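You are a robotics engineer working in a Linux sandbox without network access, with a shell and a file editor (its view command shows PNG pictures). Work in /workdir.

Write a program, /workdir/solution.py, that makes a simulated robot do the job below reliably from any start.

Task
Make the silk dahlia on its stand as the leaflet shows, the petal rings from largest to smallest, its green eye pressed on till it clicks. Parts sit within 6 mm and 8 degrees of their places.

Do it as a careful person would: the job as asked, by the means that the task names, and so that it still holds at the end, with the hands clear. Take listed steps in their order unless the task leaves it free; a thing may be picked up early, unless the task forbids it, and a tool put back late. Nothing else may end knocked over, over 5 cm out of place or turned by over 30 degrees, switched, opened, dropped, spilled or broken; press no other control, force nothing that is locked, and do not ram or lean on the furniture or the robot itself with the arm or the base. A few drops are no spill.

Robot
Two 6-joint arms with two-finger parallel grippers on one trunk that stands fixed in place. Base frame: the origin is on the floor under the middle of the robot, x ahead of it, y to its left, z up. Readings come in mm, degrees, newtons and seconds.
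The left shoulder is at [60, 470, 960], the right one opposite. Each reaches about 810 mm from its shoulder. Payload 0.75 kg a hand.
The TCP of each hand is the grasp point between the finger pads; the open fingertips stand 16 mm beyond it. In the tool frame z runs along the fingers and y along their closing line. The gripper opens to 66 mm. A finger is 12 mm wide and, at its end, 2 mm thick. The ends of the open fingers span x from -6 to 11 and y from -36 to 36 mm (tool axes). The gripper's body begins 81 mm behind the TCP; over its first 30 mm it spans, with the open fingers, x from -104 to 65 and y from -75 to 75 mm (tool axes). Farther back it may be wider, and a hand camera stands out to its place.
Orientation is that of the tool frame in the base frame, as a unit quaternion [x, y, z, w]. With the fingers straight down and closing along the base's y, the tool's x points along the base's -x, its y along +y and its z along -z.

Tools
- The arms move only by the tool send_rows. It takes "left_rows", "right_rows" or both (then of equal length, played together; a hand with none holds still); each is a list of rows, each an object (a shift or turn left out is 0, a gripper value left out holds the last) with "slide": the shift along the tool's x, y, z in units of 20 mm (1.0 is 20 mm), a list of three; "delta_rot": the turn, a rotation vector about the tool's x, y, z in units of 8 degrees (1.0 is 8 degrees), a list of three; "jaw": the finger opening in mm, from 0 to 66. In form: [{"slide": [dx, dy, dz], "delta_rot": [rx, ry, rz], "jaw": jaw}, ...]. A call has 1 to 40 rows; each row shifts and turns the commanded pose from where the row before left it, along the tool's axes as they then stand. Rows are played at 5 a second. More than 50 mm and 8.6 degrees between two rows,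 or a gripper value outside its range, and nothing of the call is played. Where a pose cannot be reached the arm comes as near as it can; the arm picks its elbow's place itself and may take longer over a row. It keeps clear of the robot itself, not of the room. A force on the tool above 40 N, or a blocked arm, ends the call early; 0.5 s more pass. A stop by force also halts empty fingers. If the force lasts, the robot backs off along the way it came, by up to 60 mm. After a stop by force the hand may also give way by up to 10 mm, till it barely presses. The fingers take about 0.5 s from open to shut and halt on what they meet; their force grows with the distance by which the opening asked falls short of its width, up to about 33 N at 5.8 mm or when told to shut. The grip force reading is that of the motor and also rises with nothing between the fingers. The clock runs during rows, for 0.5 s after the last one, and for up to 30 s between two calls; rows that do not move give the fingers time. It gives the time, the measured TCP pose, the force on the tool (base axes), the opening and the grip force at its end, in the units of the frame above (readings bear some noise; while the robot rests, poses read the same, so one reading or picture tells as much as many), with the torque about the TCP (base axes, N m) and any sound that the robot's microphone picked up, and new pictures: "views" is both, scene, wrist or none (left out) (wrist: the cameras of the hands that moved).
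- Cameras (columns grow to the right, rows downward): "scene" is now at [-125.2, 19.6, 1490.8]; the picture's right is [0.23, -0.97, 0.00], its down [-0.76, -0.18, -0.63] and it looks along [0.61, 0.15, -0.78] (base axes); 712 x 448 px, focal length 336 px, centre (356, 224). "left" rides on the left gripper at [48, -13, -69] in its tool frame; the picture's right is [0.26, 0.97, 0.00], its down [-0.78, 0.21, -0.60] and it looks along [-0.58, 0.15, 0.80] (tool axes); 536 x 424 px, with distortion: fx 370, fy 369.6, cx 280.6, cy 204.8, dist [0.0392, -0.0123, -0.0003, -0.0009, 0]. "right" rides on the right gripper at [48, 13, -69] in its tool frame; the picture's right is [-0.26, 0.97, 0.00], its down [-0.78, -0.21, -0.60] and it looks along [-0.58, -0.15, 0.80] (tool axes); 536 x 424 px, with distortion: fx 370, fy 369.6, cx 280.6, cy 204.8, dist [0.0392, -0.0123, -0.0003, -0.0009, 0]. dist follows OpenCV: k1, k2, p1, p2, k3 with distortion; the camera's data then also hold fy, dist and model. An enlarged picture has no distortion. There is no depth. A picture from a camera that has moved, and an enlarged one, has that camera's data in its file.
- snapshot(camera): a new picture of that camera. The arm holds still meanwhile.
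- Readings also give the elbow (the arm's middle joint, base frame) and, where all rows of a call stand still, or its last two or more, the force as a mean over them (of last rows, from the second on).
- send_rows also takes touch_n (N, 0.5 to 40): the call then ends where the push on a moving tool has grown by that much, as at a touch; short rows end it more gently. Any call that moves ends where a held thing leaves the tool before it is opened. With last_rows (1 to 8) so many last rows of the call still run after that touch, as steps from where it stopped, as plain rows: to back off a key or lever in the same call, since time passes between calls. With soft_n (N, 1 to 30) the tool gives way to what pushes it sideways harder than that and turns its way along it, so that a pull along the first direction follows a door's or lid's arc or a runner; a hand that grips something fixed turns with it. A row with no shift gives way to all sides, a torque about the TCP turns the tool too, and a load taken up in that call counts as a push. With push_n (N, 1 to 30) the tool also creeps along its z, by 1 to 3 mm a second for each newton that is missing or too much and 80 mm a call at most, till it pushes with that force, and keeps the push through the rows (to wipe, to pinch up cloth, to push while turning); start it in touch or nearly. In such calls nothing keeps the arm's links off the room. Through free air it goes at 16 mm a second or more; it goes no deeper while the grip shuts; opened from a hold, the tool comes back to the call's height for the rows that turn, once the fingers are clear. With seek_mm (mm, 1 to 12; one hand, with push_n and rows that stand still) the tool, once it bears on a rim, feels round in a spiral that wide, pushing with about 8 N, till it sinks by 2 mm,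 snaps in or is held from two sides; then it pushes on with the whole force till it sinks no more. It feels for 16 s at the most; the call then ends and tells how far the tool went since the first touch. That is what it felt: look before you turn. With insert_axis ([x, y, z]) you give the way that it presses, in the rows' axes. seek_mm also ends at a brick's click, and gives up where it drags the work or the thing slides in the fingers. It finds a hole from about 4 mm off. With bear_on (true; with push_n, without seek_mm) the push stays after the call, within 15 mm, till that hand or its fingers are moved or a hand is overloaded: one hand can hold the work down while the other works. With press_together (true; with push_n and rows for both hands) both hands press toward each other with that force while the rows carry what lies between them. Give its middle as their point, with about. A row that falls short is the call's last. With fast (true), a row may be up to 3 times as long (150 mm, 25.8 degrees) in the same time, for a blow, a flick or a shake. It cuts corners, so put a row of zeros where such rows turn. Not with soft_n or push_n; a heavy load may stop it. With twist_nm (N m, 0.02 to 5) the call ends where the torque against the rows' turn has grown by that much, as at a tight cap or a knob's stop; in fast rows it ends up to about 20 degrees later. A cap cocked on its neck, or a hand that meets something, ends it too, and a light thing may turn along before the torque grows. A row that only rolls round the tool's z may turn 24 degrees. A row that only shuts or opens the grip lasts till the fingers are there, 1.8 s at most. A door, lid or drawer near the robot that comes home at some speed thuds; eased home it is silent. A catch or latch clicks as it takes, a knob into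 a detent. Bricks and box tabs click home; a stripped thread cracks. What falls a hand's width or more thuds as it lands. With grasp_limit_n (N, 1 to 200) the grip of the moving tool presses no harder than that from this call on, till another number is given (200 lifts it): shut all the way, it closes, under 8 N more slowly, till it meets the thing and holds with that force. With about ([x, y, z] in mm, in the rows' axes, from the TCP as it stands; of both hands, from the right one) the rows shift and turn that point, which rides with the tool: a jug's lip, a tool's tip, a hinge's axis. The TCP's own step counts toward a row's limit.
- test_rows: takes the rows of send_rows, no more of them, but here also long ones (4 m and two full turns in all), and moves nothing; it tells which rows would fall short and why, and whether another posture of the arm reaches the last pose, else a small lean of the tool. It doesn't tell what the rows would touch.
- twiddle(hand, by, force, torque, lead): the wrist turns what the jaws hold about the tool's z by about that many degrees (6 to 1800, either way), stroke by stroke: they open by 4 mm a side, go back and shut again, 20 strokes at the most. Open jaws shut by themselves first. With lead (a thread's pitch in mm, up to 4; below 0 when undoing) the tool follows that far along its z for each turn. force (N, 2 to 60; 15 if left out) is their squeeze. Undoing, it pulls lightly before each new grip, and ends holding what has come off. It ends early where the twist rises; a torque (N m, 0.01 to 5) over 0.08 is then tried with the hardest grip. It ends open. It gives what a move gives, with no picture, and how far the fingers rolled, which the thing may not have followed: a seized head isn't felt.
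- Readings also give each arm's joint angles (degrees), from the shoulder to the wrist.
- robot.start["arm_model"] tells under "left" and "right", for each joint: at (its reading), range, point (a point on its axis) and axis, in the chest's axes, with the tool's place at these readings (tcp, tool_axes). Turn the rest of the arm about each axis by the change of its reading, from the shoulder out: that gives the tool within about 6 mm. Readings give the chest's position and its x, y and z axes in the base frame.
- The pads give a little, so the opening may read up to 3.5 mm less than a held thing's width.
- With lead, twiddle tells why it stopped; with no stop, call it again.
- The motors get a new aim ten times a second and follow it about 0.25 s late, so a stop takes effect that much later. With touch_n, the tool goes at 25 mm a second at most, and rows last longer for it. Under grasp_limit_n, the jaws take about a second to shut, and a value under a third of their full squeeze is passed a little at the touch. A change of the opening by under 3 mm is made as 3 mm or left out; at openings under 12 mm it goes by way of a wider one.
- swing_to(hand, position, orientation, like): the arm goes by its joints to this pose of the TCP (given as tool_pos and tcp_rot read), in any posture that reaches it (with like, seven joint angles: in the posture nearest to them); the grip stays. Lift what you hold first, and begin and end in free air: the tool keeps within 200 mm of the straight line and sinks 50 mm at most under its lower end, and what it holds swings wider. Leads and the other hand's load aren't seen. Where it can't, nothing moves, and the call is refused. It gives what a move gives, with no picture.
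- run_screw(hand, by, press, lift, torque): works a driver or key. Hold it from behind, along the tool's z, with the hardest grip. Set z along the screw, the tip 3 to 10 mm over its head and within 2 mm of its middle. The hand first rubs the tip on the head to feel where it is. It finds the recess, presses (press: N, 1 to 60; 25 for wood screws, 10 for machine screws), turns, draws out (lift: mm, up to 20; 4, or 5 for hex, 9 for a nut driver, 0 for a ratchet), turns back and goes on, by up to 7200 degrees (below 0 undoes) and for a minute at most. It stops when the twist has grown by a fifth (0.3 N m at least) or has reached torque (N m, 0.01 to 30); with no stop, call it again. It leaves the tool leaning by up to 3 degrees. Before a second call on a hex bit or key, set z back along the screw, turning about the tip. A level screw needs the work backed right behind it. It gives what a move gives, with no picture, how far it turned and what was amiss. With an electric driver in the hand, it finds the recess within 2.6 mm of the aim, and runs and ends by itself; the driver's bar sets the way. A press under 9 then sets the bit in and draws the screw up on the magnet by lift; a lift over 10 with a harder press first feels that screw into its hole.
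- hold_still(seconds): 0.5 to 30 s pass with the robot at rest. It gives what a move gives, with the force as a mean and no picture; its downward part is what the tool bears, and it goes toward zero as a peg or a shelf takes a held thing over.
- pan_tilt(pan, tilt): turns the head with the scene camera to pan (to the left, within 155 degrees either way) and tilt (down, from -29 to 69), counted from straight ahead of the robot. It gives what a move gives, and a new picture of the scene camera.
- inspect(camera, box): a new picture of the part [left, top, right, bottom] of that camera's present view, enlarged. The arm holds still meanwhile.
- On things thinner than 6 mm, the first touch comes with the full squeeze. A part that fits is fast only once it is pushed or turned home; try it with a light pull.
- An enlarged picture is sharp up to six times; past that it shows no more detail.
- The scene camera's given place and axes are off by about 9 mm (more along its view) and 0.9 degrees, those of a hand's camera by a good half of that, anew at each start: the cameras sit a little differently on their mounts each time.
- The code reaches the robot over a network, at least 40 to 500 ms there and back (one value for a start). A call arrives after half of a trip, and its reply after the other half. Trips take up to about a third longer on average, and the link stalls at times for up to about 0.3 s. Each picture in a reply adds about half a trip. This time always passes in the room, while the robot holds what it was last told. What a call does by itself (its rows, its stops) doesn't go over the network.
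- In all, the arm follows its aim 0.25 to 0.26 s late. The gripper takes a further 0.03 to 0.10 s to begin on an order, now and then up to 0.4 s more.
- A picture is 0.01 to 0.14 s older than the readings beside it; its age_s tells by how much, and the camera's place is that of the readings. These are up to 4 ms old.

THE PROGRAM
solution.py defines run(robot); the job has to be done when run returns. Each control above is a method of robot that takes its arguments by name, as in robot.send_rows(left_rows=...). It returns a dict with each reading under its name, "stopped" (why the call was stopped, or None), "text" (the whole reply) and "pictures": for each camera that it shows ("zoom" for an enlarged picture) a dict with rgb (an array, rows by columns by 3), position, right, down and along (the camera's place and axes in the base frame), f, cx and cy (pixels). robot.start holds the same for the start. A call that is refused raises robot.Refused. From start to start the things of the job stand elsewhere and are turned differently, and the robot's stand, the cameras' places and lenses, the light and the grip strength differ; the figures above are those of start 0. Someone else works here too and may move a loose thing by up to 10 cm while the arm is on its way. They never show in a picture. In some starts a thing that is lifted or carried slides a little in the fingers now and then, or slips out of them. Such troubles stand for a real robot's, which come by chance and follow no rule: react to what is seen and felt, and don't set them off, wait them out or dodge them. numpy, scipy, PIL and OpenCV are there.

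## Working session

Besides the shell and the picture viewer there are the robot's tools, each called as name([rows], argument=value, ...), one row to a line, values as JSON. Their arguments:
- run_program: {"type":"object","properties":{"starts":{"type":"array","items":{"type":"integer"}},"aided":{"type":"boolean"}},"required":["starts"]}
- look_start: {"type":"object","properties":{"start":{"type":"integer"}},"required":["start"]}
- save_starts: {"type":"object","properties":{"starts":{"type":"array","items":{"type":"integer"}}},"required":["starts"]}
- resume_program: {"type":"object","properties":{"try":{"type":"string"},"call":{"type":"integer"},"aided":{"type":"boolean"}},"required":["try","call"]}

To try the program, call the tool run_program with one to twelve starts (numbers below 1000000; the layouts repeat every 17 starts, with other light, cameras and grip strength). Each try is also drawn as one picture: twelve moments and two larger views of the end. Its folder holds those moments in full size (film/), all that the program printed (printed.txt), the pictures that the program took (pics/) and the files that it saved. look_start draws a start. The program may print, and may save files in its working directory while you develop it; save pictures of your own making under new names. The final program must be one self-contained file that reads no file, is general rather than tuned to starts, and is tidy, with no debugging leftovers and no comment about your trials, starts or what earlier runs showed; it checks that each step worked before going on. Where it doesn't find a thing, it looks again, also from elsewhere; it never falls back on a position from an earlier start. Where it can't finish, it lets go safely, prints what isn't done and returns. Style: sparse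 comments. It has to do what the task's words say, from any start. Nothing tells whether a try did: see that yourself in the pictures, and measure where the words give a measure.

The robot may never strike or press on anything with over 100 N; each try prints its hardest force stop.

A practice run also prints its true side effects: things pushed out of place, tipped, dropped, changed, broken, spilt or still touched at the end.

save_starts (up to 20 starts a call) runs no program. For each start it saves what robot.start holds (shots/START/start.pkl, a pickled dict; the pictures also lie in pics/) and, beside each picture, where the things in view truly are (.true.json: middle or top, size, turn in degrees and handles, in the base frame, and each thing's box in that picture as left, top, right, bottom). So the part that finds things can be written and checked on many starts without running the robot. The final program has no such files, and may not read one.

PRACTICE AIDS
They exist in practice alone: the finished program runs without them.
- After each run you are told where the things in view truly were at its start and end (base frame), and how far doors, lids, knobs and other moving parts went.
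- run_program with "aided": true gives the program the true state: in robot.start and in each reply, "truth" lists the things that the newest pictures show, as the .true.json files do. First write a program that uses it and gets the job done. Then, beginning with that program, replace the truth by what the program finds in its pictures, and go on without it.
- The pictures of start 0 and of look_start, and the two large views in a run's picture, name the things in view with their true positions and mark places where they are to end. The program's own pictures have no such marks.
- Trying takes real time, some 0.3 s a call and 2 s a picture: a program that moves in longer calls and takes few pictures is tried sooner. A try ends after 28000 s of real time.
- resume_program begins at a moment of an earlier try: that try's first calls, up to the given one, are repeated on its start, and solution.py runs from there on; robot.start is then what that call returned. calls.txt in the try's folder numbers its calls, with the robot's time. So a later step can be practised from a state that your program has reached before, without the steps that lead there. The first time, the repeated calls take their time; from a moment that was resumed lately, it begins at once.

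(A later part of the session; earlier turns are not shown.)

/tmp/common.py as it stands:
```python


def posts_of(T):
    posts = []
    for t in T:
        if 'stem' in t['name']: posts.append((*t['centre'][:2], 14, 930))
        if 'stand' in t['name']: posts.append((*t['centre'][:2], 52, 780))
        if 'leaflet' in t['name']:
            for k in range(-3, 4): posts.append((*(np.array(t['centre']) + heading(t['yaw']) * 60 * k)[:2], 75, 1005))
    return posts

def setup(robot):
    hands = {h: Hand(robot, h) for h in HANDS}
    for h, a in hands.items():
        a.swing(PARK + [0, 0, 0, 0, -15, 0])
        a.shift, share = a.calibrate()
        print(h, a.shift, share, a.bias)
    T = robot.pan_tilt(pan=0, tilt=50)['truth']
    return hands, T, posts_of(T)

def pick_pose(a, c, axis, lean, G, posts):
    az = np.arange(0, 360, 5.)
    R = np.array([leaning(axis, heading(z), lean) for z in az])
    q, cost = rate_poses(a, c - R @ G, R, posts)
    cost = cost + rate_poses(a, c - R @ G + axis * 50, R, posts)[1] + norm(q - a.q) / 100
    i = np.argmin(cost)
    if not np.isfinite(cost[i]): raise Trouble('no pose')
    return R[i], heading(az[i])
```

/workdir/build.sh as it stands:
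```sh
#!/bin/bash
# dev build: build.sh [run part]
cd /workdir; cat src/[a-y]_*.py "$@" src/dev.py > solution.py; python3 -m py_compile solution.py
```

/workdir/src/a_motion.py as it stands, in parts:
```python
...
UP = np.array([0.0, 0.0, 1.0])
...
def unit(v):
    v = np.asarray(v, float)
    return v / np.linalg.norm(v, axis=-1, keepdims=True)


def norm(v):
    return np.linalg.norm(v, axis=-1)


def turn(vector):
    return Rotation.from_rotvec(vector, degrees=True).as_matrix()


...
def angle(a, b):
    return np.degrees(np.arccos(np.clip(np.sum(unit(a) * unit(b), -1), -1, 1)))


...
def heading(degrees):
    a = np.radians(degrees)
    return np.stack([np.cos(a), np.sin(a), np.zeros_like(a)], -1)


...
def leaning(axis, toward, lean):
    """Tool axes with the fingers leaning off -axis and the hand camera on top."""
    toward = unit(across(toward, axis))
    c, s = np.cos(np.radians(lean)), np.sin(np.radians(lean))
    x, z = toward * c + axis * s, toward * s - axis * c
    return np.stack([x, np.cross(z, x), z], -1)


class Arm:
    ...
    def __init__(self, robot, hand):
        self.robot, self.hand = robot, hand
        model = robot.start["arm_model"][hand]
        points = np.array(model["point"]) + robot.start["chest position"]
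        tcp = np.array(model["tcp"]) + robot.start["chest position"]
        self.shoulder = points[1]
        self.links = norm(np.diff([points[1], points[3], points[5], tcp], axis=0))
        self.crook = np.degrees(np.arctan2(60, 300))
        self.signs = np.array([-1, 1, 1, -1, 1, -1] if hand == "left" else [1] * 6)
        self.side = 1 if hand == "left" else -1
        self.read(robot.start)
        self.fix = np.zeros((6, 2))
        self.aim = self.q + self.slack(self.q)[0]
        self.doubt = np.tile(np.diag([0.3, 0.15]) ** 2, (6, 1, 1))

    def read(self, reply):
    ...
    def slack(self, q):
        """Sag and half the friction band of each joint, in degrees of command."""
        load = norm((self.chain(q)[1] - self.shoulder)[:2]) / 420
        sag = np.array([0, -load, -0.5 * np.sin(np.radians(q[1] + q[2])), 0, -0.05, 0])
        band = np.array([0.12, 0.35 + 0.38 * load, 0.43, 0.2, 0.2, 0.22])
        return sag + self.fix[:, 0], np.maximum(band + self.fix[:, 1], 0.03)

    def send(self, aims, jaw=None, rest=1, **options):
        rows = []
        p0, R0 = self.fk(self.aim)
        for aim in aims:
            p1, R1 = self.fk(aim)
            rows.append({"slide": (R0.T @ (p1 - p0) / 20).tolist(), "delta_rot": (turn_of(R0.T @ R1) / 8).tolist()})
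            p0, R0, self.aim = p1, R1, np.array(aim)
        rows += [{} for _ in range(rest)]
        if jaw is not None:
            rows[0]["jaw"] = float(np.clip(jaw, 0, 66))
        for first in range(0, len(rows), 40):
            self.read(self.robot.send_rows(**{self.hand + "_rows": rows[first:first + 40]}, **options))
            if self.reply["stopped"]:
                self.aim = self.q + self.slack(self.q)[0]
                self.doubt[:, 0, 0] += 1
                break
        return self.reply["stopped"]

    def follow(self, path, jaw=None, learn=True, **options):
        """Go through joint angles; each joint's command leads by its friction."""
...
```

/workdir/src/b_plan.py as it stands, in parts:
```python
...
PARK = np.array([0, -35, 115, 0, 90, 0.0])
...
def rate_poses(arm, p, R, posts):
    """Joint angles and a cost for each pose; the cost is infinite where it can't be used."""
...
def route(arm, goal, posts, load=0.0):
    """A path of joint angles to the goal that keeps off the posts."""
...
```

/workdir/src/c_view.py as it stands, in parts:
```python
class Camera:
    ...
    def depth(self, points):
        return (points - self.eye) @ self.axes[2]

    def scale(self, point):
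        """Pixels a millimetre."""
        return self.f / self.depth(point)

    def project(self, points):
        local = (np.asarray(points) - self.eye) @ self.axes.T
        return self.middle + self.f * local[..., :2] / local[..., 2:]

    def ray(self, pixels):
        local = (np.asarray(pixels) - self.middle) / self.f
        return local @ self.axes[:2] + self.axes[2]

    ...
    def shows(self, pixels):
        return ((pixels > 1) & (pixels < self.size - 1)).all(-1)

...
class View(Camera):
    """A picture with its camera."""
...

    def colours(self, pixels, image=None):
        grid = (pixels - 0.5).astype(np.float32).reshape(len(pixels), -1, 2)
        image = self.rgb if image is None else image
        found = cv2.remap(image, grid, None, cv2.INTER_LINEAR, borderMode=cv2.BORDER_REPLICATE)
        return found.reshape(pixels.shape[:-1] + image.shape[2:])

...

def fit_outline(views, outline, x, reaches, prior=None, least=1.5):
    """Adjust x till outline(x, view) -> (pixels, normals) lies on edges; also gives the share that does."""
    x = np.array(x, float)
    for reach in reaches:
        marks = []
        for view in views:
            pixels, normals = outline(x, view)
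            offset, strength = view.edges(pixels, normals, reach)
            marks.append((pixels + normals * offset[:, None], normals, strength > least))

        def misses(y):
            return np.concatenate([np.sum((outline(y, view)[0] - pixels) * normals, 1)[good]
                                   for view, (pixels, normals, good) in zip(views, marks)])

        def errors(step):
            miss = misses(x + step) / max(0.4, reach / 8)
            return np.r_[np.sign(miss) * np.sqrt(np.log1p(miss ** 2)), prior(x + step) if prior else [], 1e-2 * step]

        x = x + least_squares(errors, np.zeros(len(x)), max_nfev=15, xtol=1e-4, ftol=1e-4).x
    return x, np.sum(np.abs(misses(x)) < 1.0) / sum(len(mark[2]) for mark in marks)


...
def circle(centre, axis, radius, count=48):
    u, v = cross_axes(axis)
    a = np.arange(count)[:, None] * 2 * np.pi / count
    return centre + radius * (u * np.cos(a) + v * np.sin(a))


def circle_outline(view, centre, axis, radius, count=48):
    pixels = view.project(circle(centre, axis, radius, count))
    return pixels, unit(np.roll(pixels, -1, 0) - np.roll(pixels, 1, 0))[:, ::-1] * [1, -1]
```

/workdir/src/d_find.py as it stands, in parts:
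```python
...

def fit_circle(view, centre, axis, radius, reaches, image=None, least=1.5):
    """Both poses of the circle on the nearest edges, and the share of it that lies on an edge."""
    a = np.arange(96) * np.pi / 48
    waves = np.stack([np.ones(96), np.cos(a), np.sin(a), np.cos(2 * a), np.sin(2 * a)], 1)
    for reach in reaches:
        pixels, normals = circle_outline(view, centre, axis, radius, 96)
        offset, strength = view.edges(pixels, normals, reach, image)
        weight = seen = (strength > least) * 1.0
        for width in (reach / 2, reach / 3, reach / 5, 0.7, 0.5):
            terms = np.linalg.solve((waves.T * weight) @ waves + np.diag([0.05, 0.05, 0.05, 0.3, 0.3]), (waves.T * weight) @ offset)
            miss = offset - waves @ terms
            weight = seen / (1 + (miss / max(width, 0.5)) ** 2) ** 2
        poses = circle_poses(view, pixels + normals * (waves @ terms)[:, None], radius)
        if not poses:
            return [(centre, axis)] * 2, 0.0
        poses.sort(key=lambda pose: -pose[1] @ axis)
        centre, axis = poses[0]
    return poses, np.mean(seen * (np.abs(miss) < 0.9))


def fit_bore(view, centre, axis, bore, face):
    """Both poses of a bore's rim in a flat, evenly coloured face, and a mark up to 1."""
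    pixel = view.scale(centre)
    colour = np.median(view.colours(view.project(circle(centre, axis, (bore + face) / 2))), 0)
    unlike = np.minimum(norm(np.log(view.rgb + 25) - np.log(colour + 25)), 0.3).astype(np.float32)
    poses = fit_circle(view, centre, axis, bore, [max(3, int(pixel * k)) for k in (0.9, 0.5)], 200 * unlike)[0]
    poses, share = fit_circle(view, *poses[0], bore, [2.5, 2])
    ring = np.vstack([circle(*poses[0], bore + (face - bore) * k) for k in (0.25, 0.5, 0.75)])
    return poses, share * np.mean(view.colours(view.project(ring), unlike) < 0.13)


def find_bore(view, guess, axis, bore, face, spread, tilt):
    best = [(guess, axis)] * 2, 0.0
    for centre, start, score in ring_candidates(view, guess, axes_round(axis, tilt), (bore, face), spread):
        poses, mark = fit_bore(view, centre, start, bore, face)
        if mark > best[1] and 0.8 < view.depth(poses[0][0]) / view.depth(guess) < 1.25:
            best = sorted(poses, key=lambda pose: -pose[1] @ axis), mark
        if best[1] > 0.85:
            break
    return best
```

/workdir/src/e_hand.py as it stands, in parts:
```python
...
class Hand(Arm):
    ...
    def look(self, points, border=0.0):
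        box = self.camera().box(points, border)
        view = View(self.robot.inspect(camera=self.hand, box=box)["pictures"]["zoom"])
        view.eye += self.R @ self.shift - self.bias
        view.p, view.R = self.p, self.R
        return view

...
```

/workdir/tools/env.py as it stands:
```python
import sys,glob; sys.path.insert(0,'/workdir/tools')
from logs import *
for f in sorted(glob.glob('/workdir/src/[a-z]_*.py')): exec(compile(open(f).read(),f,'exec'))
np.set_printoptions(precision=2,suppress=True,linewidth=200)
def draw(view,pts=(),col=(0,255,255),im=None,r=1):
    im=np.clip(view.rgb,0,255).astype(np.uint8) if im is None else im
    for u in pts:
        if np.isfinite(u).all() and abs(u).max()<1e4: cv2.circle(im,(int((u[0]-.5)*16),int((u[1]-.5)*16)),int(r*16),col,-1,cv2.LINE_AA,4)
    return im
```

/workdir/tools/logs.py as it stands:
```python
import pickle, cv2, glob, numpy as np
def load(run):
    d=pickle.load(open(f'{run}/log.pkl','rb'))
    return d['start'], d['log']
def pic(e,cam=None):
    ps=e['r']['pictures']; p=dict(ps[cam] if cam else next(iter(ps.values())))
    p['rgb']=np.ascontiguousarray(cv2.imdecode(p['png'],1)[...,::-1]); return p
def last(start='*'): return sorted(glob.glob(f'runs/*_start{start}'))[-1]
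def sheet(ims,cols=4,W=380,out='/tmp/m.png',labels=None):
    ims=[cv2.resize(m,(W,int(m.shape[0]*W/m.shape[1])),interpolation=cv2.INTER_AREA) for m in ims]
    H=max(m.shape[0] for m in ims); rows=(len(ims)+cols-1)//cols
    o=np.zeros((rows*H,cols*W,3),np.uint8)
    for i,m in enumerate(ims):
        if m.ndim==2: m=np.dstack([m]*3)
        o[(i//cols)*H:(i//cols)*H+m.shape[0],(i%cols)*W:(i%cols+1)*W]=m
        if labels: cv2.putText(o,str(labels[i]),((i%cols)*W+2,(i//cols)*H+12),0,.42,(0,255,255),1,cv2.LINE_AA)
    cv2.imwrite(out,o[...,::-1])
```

```bash
cd /workdir && head -24 runs/015_start9/printed.txt; cat > /tmp/a.py <<'E'
exec(open('tools/env.py').read())
st,L=load(last(9))
ims=[];lab=[];cnt={}
for e in L:
    if e['call']=='inspect' and e['tag'] and e['tag'][2]=='show':
        ims.append(pic(e)['rgb']); lab.append((e['tag']))
sheet(ims,4,400,labels=lab)
for e in L[-14:]:
    r=e['r']
    if e['call']=='send_rows': print(e['n'],e['tag'],list(e['args']),len(list(e['args'].values())[0]),r['stopped'],r['left_tool_pos'],r['right_tool_pos'],r['right_joint angles'],r['left_gripper_width'],r['text'][:150].replace('\n','|'))
E
python3 /tmp/a.py
```

```text
left [-2.86 -3.47 -8.23] 0.84375 [-0.28  1.29  1.14]
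right [-5.41  1.42 -0.6 ] 0.7239583333333334 [ 0.22  0.05 -0.5 ]
== dahlia leaf collar [124.0, 34.0, 18.0] 0 [521.0, -202.0, 757.0]
seen [ 514.08 -198.43  762.94] [-1.88 -3.37 -0.93] 1.0 bore r 3.037258778033173
  at [ 1.15  0.36 -2.67] [-2.2 -0.9  2.4]
  in hand [-0.42  0.22 13.31] lean 46.0 side 0.8 0.34 11.3
  in hand [-0.44  0.62 13.09] lean 46.0 side 0.6 0.28 11.3
  in hand [-0.1   0.37 13.26] lean 46.2 side 1.0 0.25 11.3
  in hand [-0.02  0.56 13.13] lean 46.2 side -1.4 0.31 11.3
== dahlia leaf collar [124.0, 34.0, 18.0] 0 [588.0, -203.0, 757.0]
seen [ 581.42 -200.16  763.54] [-1.98 -3.01 -1.05] 1.0 bore r 3.035827594399426
  at [ 2.02  1.6  -2.68] [-1.4 -1.6  1.8]
  in hand [-0.7   0.46 13.44] lean 44.5 side -3.9 0.26 11.3
  in hand [-0.85  0.3  13.4 ] lean 43.1 side -2.3 0.29 11.3
  in hand [-0.63  0.31 13.48] lean 42.8 side -1.6 0.18 11.3
  in hand [-1.05  0.58 13.48] lean 45.9 side -3.2 0.28 11.3
== dahlia calyx [48.0, 48.0, 13.0] 0 [453.0, -161.0, 754.0]
seen [ 446.27 -156.55  757.78] [-2.15 -3.24 -0.76] 0.9861111111111112 bore r 3.0241536995127043
  at [-0.05 -0.21 -3.76] [-2.8 -3.4  1.8]
  in hand [ 1.01  0.61 13.7 ] lean 43.0 side 0.2 0.28 12.2
  in hand [ 1.56  0.58 13.86] lean 43.7 side 0.3 0.26 12.2
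  in hand [ 1.41  0.26 14.  ] lean 43.4 side 0.5 0.28 12.2
  in hand [ 1.23  0.59 13.8 ] lean 46.2 side -2.5 0.3 12.4
== petal ring [124.0, 118.0, 12.0] 0 [547.0, 394.0, 754.0]
196 ('petal ring', 82.0, 'pick') ['left_rows'] 7 None [577.7, 245.4, 831.5] [476.8, -271.4, 960.6] [25.4, 0.3, 0.0, 126.6, -18.6, -0.5, 4.1] 12.8 t: 368.7|left_tool_pos: [577.7, 245.4, 831.5]|left_tcp_rot: [0.862, 0.359, 0.329, -0.141]|left_contact_force: [0.3, -0.1, -3.4]|left_mean force: [0.77
198 ('petal ring', 82.0, 'show') ['right_rows'] 17 None [577.7, 245.1, 832.9] [474.9, 113.9, 844.0] [42.8, 70.0, 0.0, 48.0, -73.3, -50.0, 13.0] 12.8 t: 372.7|left_tool_pos: [577.7, 245.1, 832.9]|left_tcp_rot: [0.864, 0.352, 0.329, -0.143]|left_contact_force: [2.2, -2.1, -2.7]|left_wrist_torque: [0.
199 ('petal ring', 82.0, 'show') ['left_rows'] 40 None [438.0, 54.8, 890.3] [474.6, 113.3, 843.2] [42.7, 70.2, 0.0, 47.9, -73.4, -50.3, 13.5] 13.0 t: 381.3|left_tool_pos: [438.0, 54.8, 890.3]|left_tcp_rot: [-0.322, 0.92, -0.22, 0.025]|left_contact_force: [5.9, -1.6, -6.4]|left_wrist_torque: [0.32
200 ('petal ring', 82.0, 'show') ['left_rows'] 18 stopped in row 7 (left hand): the held thing left the tool; the commanded pose is now the measured one [421.9, 31.2, 911.3] [472.0, 114.9, 843.4] [42.9, 70.2, 0.0, 47.9, -73.5, -50.5, 12.9] 0.0 t: 383.7|left_tool_pos: [421.9, 31.2, 911.3]|left_tcp_rot: [-0.515, 0.811, -0.272, -0.063]|left_contact_force: [1.1, -1.2, -0.8]|left_wrist_torque: [0
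204 ('petal ring', 82.0, 'back') ['left_rows'] 40 None [547.8, 202.6, 864.2] [472.6, 114.9, 844.0] [42.9, 70.2, 0.0, 47.8, -73.3, -50.4, 13.0] 0.0 t: 392.9|left_tool_pos: [547.8, 202.6, 864.2]|left_tcp_rot: [0.733, 0.629, 0.257, 0.021]|left_contact_force: [-4.2, 3.4, 0.9]|left_wrist_torque: [-0.1
205 ('petal ring', 82.0, 'back') ['left_rows'] 8 None [584.5, 239.7, 851.6] [477.2, 111.4, 839.9] [42.5, 70.4, 0.0, 47.8, -73.5, -50.1, 16.8] 0.0 t: 395.1|left_tool_pos: [584.5, 239.7, 851.6]|left_tcp_rot: [0.855, 0.371, 0.342, -0.12]|left_contact_force: [-1.0, 0.7, 19.1]|left_wrist_torque: [-2.
206 ('petal ring', 82.0, 'back') ['left_rows'] 11 None [590.5, 235.5, 842.8] [482.9, 107.4, 835.3] [42.1, 70.6, 0.0, 48.1, -73.5, -49.4, 21.8] 0.0 t: 396.9|left_tool_pos: [590.5, 235.5, 842.8]|left_tcp_rot: [0.847, 0.388, 0.35, -0.097]|left_contact_force: [-8.5, 6.3, 38.4]|left_wrist_torque: [-4.
208 ('petal ring', 82.0, 'back') ['left_rows'] 2 None [590.4, 235.4, 842.0] [483.4, 107.0, 834.9] [42.0, 70.6, 0.0, 48.1, -73.3, -49.4, 22.2] 21.1 t: 398.4|left_tool_pos: [590.4, 235.4, 842.0]|left_tcp_rot: [0.846, 0.391, 0.35, -0.096]|left_contact_force: [-8.3, 6.0, 36.9]|left_mean force: [-8.16
209 ('petal ring', 82.0, 'back') ['left_rows'] 5 None [571.9, 248.2, 820.5] [477.6, 110.4, 842.2] [42.4, 70.4, 0.0, 48.0, -72.9, -50.7, 15.0] 21.1 t: 400.0|left_tool_pos: [571.9, 248.2, 820.5]|left_tcp_rot: [0.854, 0.376, 0.34, -0.119]|left_contact_force: [6.1, -4.5, -1.7]|left_wrist_torque: [0.0
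```

View /tmp/m.png

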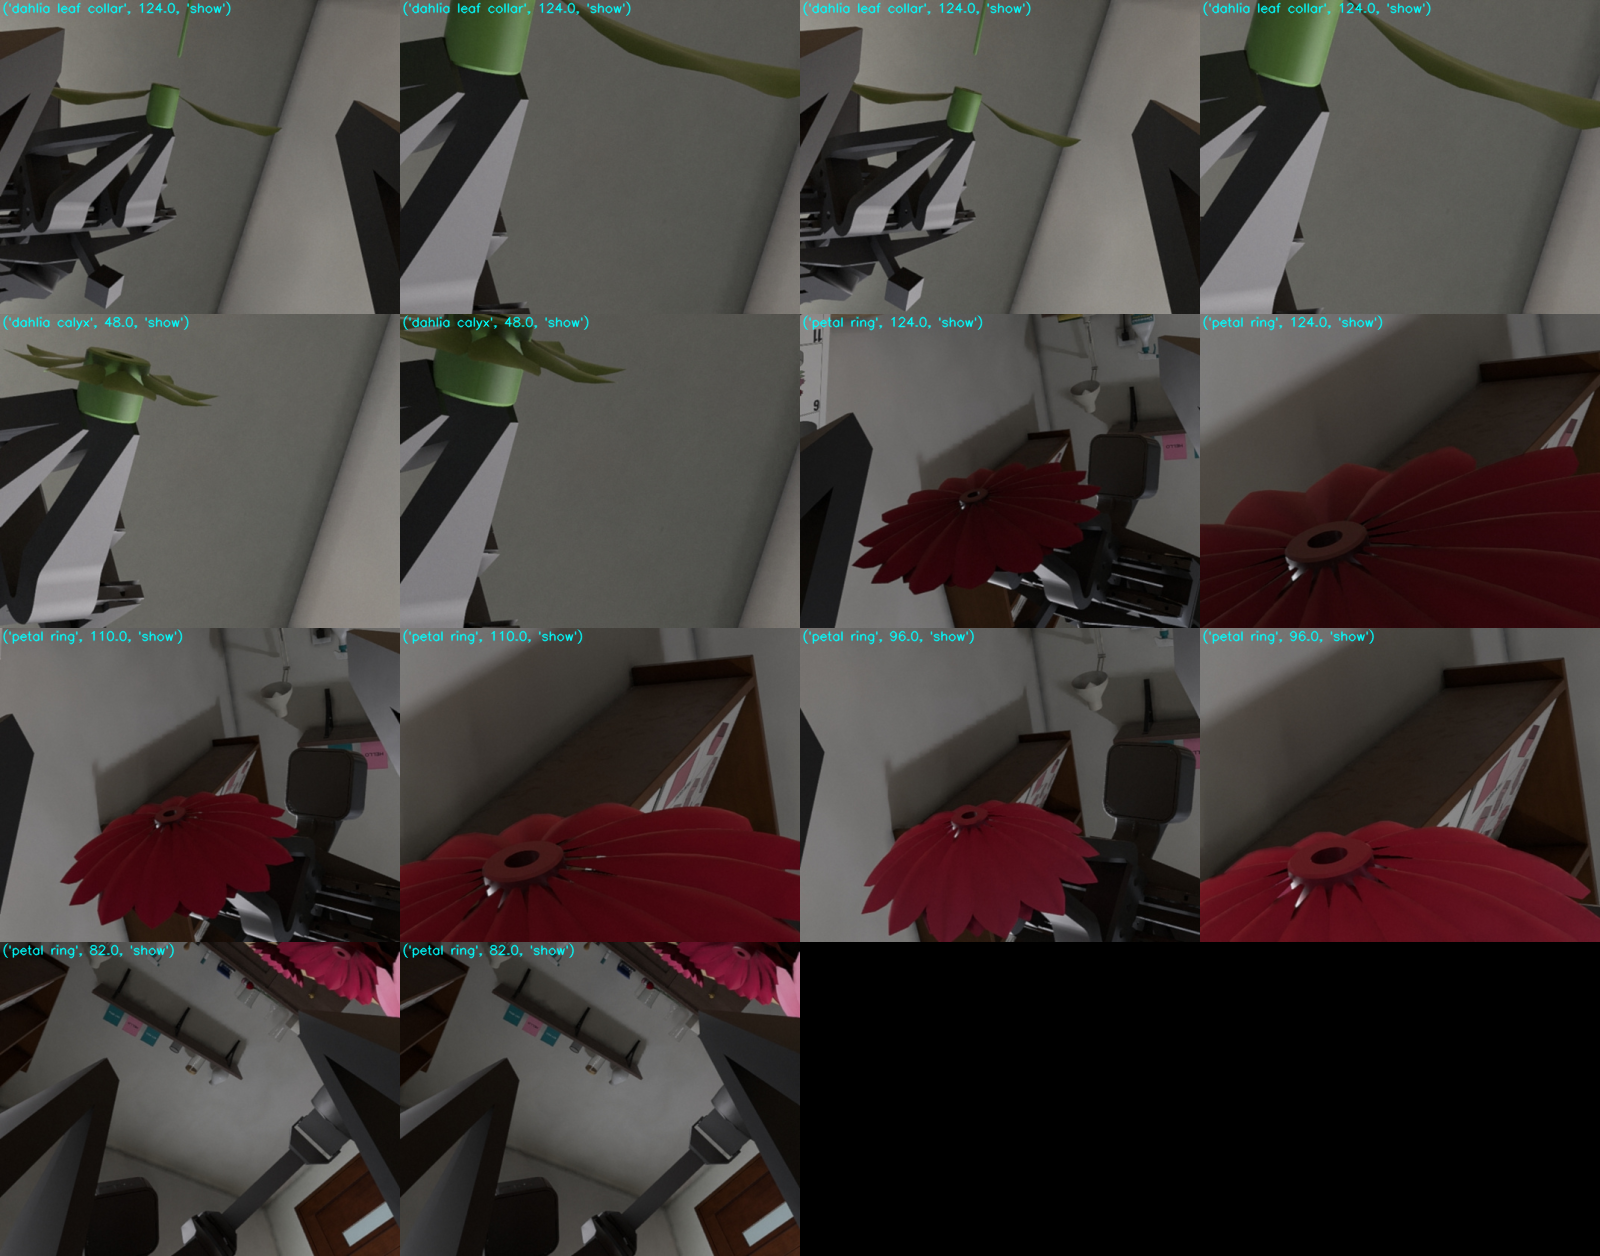

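```bash
cd /workdir && cat > /tmp/a.py <<'E'
exec(open('tools/env.py').read())
st,L=load(last(9))
ims=[];lab=[];cnt={}
for e in L:
    if e['call']=='inspect' and e['tag'] and e['tag'][2]=='pick':
        k=cnt[e['tag']]=cnt.get(e['tag'],-1)+1
        if k%7 in (4,6): ims.append(pic(e)['rgb']); lab.append((e['tag'],k))
sheet(ims,4,400,labels=lab)
E
python3 /tmp/a.py
```

```text
(no output)
```

View /tmp/m.png

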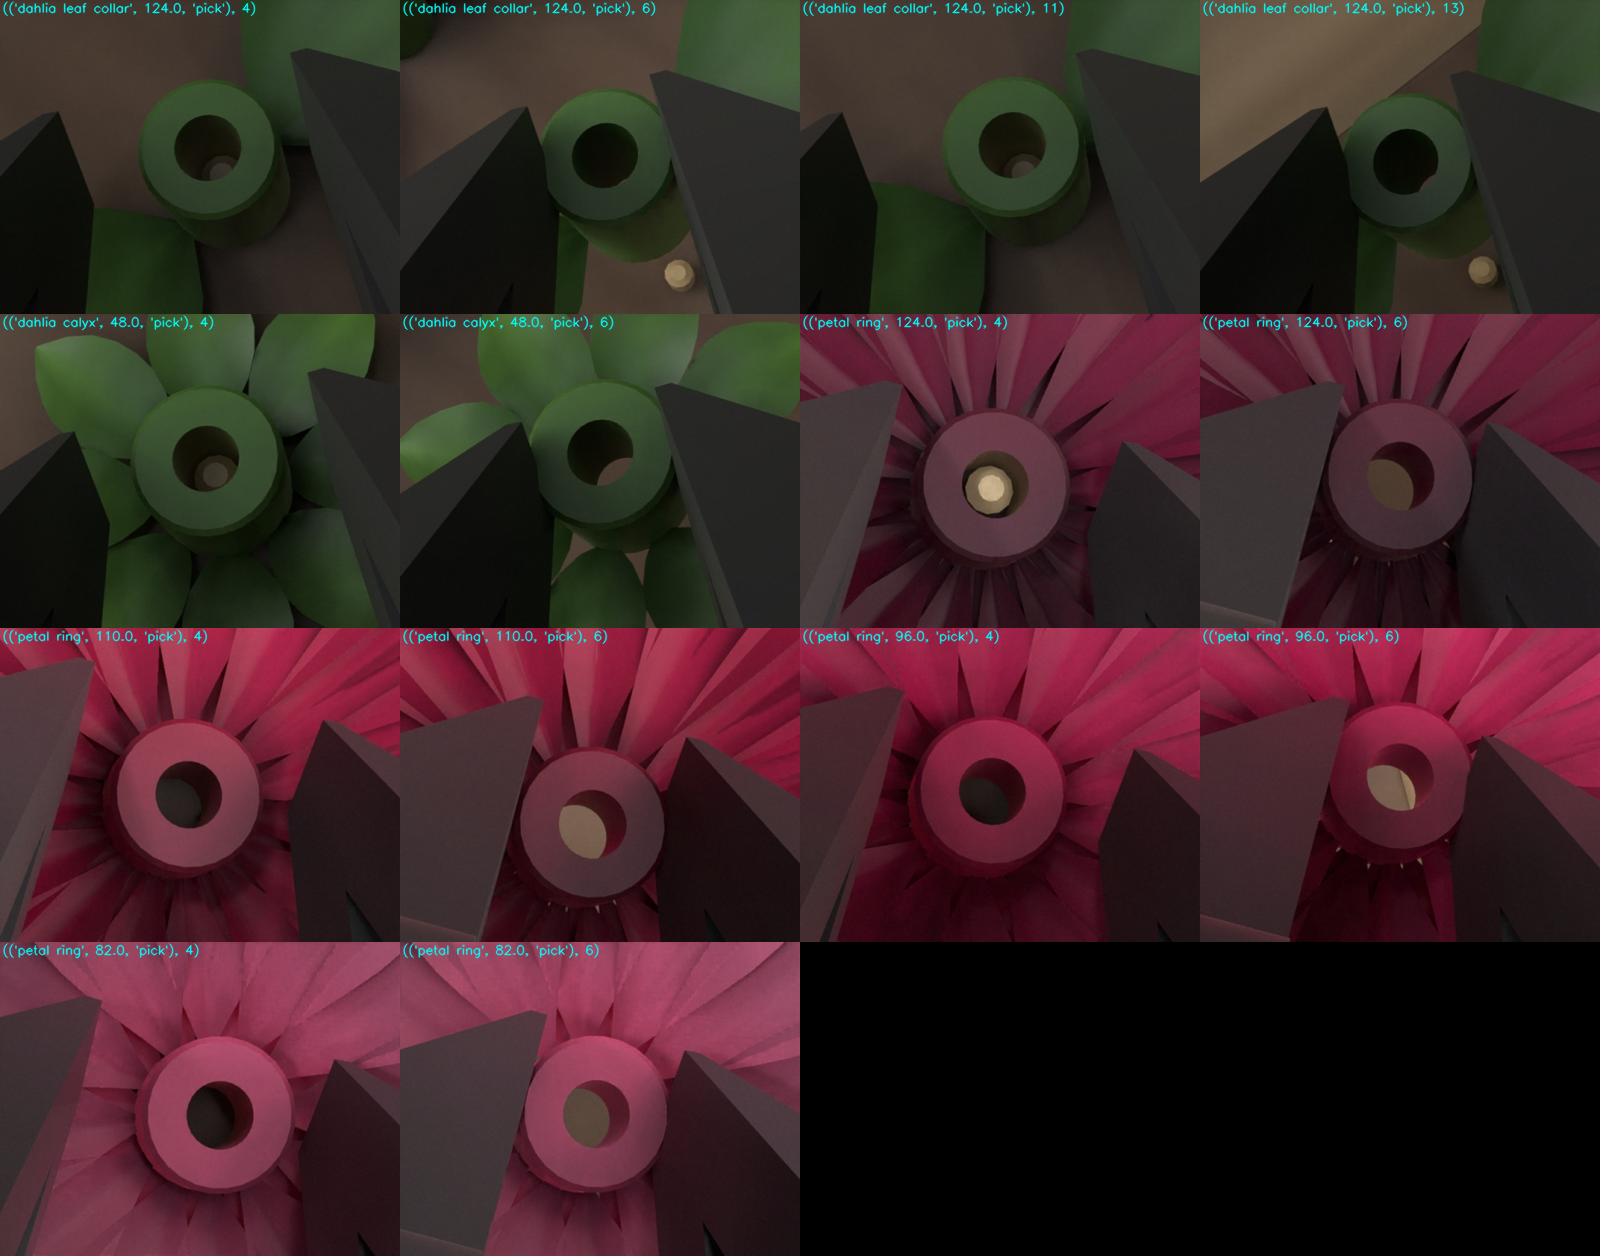

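```bash
cd /workdir && python3 - <<'E'
s=open('src/c_view.py').read()
a=s.index("    def colours("); b=s.index("def fit_outline")
s=s[:a]+'''    def colours(self, pixels):
        grid = (pixels - 0.5).astype(np.float32).reshape(len(pixels), -1, 2)
        found = cv2.remap(self.rgb, grid, None, cv2.INTER_LINEAR, borderMode=cv2.BORDER_REPLICATE)
        return found.reshape(pixels.shape[:-1] + (3,))

    def edges(self, pixels, normals, reach, first=False):
        """Offset and strength of the sharpest colour step along each normal, or of the first one."""
        steps = np.arange(-reach - 1, reach + 1.01, 0.5)
        strip = self.colours(pixels[:, None] + normals[:, None] * steps[:, None])
        slope = norm(strip[:, 4:] - strip[:, :-4]) / 2
        if first:
            clear = slope > np.maximum(0.12 * slope.max(1, keepdims=True), 2.0)
            slope = slope * (np.cumsum(np.cumsum(clear, 1) > 0, 1) <= 8)
        peak = np.clip(slope.argmax(1), 1, slope.shape[1] - 2)
        a, b, c = (slope[np.arange(len(peak)), peak + k] for k in (-1, 0, 1))
        offset = steps[peak + 2] + 0.25 * np.clip((a - c) / np.minimum(a - 2 * b + c, -1e-6), -2, 2)
        return offset, b * ((b >= a) & (b >= c) & self.shows(pixels))


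'''+s[b:]
s=s.replace('''    pixels = view.project(circle(centre, axis, radius, count))
    return pixels, unit(np.roll(pixels, -1, 0) - np.roll(pixels, 1, 0))[:, ::-1] * [1, -1]''','''    """Pixels of a circle, and normals that point inward."""
    pixels = view.project(circle(centre, axis, radius, count))
    normals = unit(np.roll(pixels, -1, 0) - np.roll(pixels, 1, 0))[:, ::-1] * [1, -1]
    return pixels, normals * np.sign(np.sum(normals * (pixels.mean(0) - pixels)))''')
open('src/c_view.py','w').write(s)
s=open('src/d_find.py').read()
s=s.replace("reaches, image=None, least=1.5)","reaches, first=False, least=1.0)").replace("view.edges(pixels, normals, reach, image)","view.edges(pixels, normals, reach, first)")
a=s.index("def fit_bore("); b=s.index("def find_bore")
s=s[:a]+'''def fit_bore(view, centre, axis, bore, face):
    """Both poses of a bore's rim in a flat, plain face, and a mark up to 1."""
    poses = fit_circle(view, centre, axis, bore, [max(3, int(view.scale(centre) * k)) for k in (1, 0.6)], True)[0]
    poses, share = fit_circle(view, *poses[0], bore, [2.5, 2])
    inner, outer = (np.log(view.colours(view.project(circle(*poses[0], bore + (face - bore) * k))) + 25) for k in (0.3, 0.7))
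    return poses, share * np.mean(norm(inner - outer) < 0.12)


'''+s[b:]
open('src/d_find.py','w').write(s)
s=open('src/a_motion.py').read()
s=s.replace("self.aim = self.q + self.slack(self.q)[0]\n                self.doubt","self.aim = self.q\n                self.doubt")
open('src/a_motion.py','w').write(s)
E
cat > /tmp/a.py <<'E'
exec(open('tools/env.py').read())
for run in ('runs/015_start9','runs/014_start0'):
  st,L=load(run); cnt={}
  for e in L:
    if e['call']=='inspect' and e['tag'] and e['tag'][-1]!='show' and len(e['args'])>1:
        k=cnt[e['tag']]=cnt.get(e['tag'],-1)+1
        n=e['tag'][0]; face = 8.65 if 'crown' in n else 6.0 if 'collar' in n else 6.4
        v=View(pic(e)); 
        if v.f<900: continue
        g=v.eye+v.ray(v.size/2)*100
        best=max((find_bore(v,v.eye+v.ray(v.size/2)*d,UP,3.0,face,12,30) for d in (100,120,150)),key=lambda b:b[1])
        P,m=best
        print('%s %d d%.0f m%.2f t%.0f |'%(n[-6:],k,v.depth(P[0][0]),m,angle(P[0][1],UP)),end=' ')
  print()
E
python3 /tmp/a.py
cat > /tmp/exp3.py <<'E'

def run(robot):
    hands, T, posts = setup(robot)
    rng = np.random.default_rng(1); G = np.array([-2.5, 0, 16]); data = []
    for t in T:
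        n = t['name']; size = t['size'][0]
        if not ('calyx' in n or 'crown' in n or size in (110, 82)): continue
        c = np.array(t['centre']); c[2] = 758
        a = hands['left' if c[1] > 100 else 'right']
        face = 8.65 if 'crown' in n else 6.4
        robot.tag = (n, size)
        k = 0
        while k < 16:
            R = turn(rng.normal(0, 8, 3)) @ leaning(UP, heading(rng.uniform(0, 360)), rng.uniform(5, 50))
            p = c - R @ G + unit(R @ (a.mount - G)) * rng.uniform(25, 110)
            q, cost = rate_poses(a, p[None], R[None], posts)
            if cost[0] > 3: continue
            k += 1
            st = a.follow(route(a, q[0], posts), jaw=50, rest=3)
            P, m = find_bore(a.look(c, 30), c, UP, 3.0, face, 25, 30); c1 = P[0][0]
            v = a.look(c1); P, m = find_bore(v, c1, UP, 3.0, face, 8, 30)
            print(n, size, a.q, P[0][0] - t['centre'], P[0][1], round(m, 2), st)
            data.append(dict(t=t, hand=a.hand, q=a.q, p=a.p, R=a.R, eye=v.eye, axes=v.axes, P=P, m=m, shift=a.shift, bias=a.bias, reply={k: w for k, w in a.reply.items() if k != 'pictures'}))
    _pickle.dump(data, open('cal.pkl', 'wb'))
    for a in hands.values(): a.follow(route(a, PARK, posts))
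E
./build.sh /tmp/common.py /tmp/exp3.py
```

```text
collar 0 d166 m1.00 t6 | collar 1 d165 m1.00 t4 | collar 2 d165 m1.00 t4 | collar 3 d110 m1.00 t4 | collar 4 d94 m1.00 t3 | collar 5 d94 m0.76 t5 | collar 6 d94 m0.74 t5 | collar 0 d94 m0.84 t5 | collar 1 d94 m0.75 t4 | collar 7 d164 m1.00 t6 | collar 8 d162 m1.00 t5 | collar 9 d162 m1.00 t4 | collar 10 d111 m1.00 t4 | collar 11 d94 m1.00 t4 | collar 12 d94 m0.74 t4 | collar 13 d94 m0.81 t2 | collar 2 d94 m0.84 t2 | collar 3 d94 m0.79 t4 |  calyx 0 d171 m1.00 t8 |  calyx 1 d169 m1.00 t4 |  calyx 2 d169 m1.00 t3 |  calyx 3 d108 m1.00 t3 |  calyx 4 d94 m1.00 t3 |  calyx 5 d93 m0.85 t1 |  calyx 6 d93 m0.81 t2 |  calyx 0 d93 m0.74 t2 |  calyx 1 d93 m0.81 t5 | l ring 0 d172 m0.91 t13 | l ring 1 d172 m0.89 t6 | l ring 2 d172 m0.88 t7 | l ring 3 d118 m0.91 t5 | l ring 4 d100 m0.84 t5 | l ring 5 d100 m0.91 t5 | l ring 6 d100 m0.98 t4 | l ring 0 d99 m0.88 t3 | l ring 1 d100 m0.94 t4 | l ring 0 d177 m1.00 t6 | l ring 1 d175 m1.00 t4 | l ring 2 d175 m1.00 t4 | l ring 3 d118 m0.85 t4 | l ring 4 d100 m0.79 t3 | l ring 5 d100 m1.00 t4 | l ring 6 d100 m0.98 t6 | l ring 0 d99 m0.89 t3 | l ring 1 d100 m1.00 t4 | l ring 0 d180 m1.00 t4 | l ring 1 d178 m1.00 t5 | l ring 2 d178 m1.00 t4 | l ring 3 d116 m1.00 t3 | l ring 4 d101 m0.83 t3 | l ring 5 d101 m0.73 t3 | l ring 6 d100 m0.79 t2 | l ring 0 d101 m0.79 t2 | l ring 1 d101 m0.73 t3 | l ring 0 d175 m1.00 t3 | l ring 1 d173 m1.00 t3 | l ring 2 d173 m1.00 t3 | l ring 3 d116 m1.00 t3 | l ring 4 d101 m1.00 t11 | l ring 5 d101 m0.81 t9 | l ring 6 d101 m0.81 t9 | l ring 0 d108 m0.30 t24 | l ring 1 d121 m0.38 t25 | 
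collar 1 d99 m1.00 t2 | collar 2 d88 m1.00 t2 | collar 3 d82 m1.00 t2 | collar 4 d82 m1.00 t3 | collar 5 d98 m0.39 t37 | collar 6 d113 m0.31 t43 | collar 7 d100 m0.55 t31 | collar 8 d102 m0.55 t30 | collar 10 d101 m1.00 t2 | collar 11 d88 m1.00 t2 | collar 12 d85 m1.00 t2 | collar 13 d83 m1.00 t2 | collar 14 d81 m1.00 t2 | collar 15 d104 m0.51 t35 | collar 16 d106 m0.53 t32 | collar 17 d104 m0.49 t40 |  calyx 1 d96 m1.00 t3 |  calyx 2 d88 m1.00 t2 |  calyx 3 d84 m1.00 t2 |  calyx 4 d83 m1.00 t2 |  calyx 5 d83 m1.00 t3 |  calyx 6 d82 m0.88 t2 |  calyx 7 d82 m0.83 t2 |  calyx 8 d82 m0.85 t2 | l ring 0 d157 m0.81 t12 | l ring 1 d108 m1.00 t13 | l ring 2 d98 m0.99 t14 | l ring 3 d96 m0.99 t14 | l ring 4 d96 m1.00 t14 | l ring 5 d95 m1.00 t14 | l ring 6 d95 m0.80 t14 | l ring 7 d95 m0.79 t14 | l ring 8 d95 m0.81 t15 | l ring 0 d152 m1.00 t23 | l ring 1 d109 m1.00 t24 | l ring 2 d100 m0.90 t21 | l ring 3 d96 m1.00 t18 | l ring 4 d96 m1.00 t18 | l ring 5 d96 m1.00 t17 | l ring 6 d96 m0.73 t17 | l ring 7 d96 m0.71 t17 | l ring 8 d96 m0.71 t18 | l ring 1 d111 m1.00 t3 | l ring 2 d98 m1.00 t3 | l ring 3 d96 m1.00 t1 | l ring 4 d96 m1.00 t2 | l ring 5 d95 m1.00 t2 | l ring 6 d95 m0.83 t2 | l ring 7 d95 m0.89 t3 | l ring 8 d95 m0.81 t3 | l ring 1 d110 m1.00 t2 | l ring 2 d98 m1.00 t1 | l ring 3 d96 m1.00 t2 | l ring 4 d96 m1.00 t3 | l ring 5 d96 m1.00 t4 | l ring 6 d96 m0.81 t2 | l ring 7 d96 m0.81 t2 | l ring 8 d96 m0.81 t1 | l ring 1 d95 m1.00 t3 | l ring 2 d88 m1.00 t14 | l ring 3 d87 m1.00 t18 | l ring 4 d86 m0.92 t18 | l ring 5 d86 m0.90 t18 | l ring 6 d86 m0.88 t16 | l ring 7 d85 m0.92 t16 | l ring 8 d86 m0.85 t16 |  crown 1 d96 m0.69 t36 |  crown 2 d90 m0.71 t36 |  crown 3 d86 m0.69 t36 |  crown 4 d85 m0.71 t35 |  crown 5 d85 m0.67 t35 |  crown 6 d86 m0.71 t30 |  crown 7 d86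 m0.73 t30 |  crown 8 d86 m0.77 t27 | 
```

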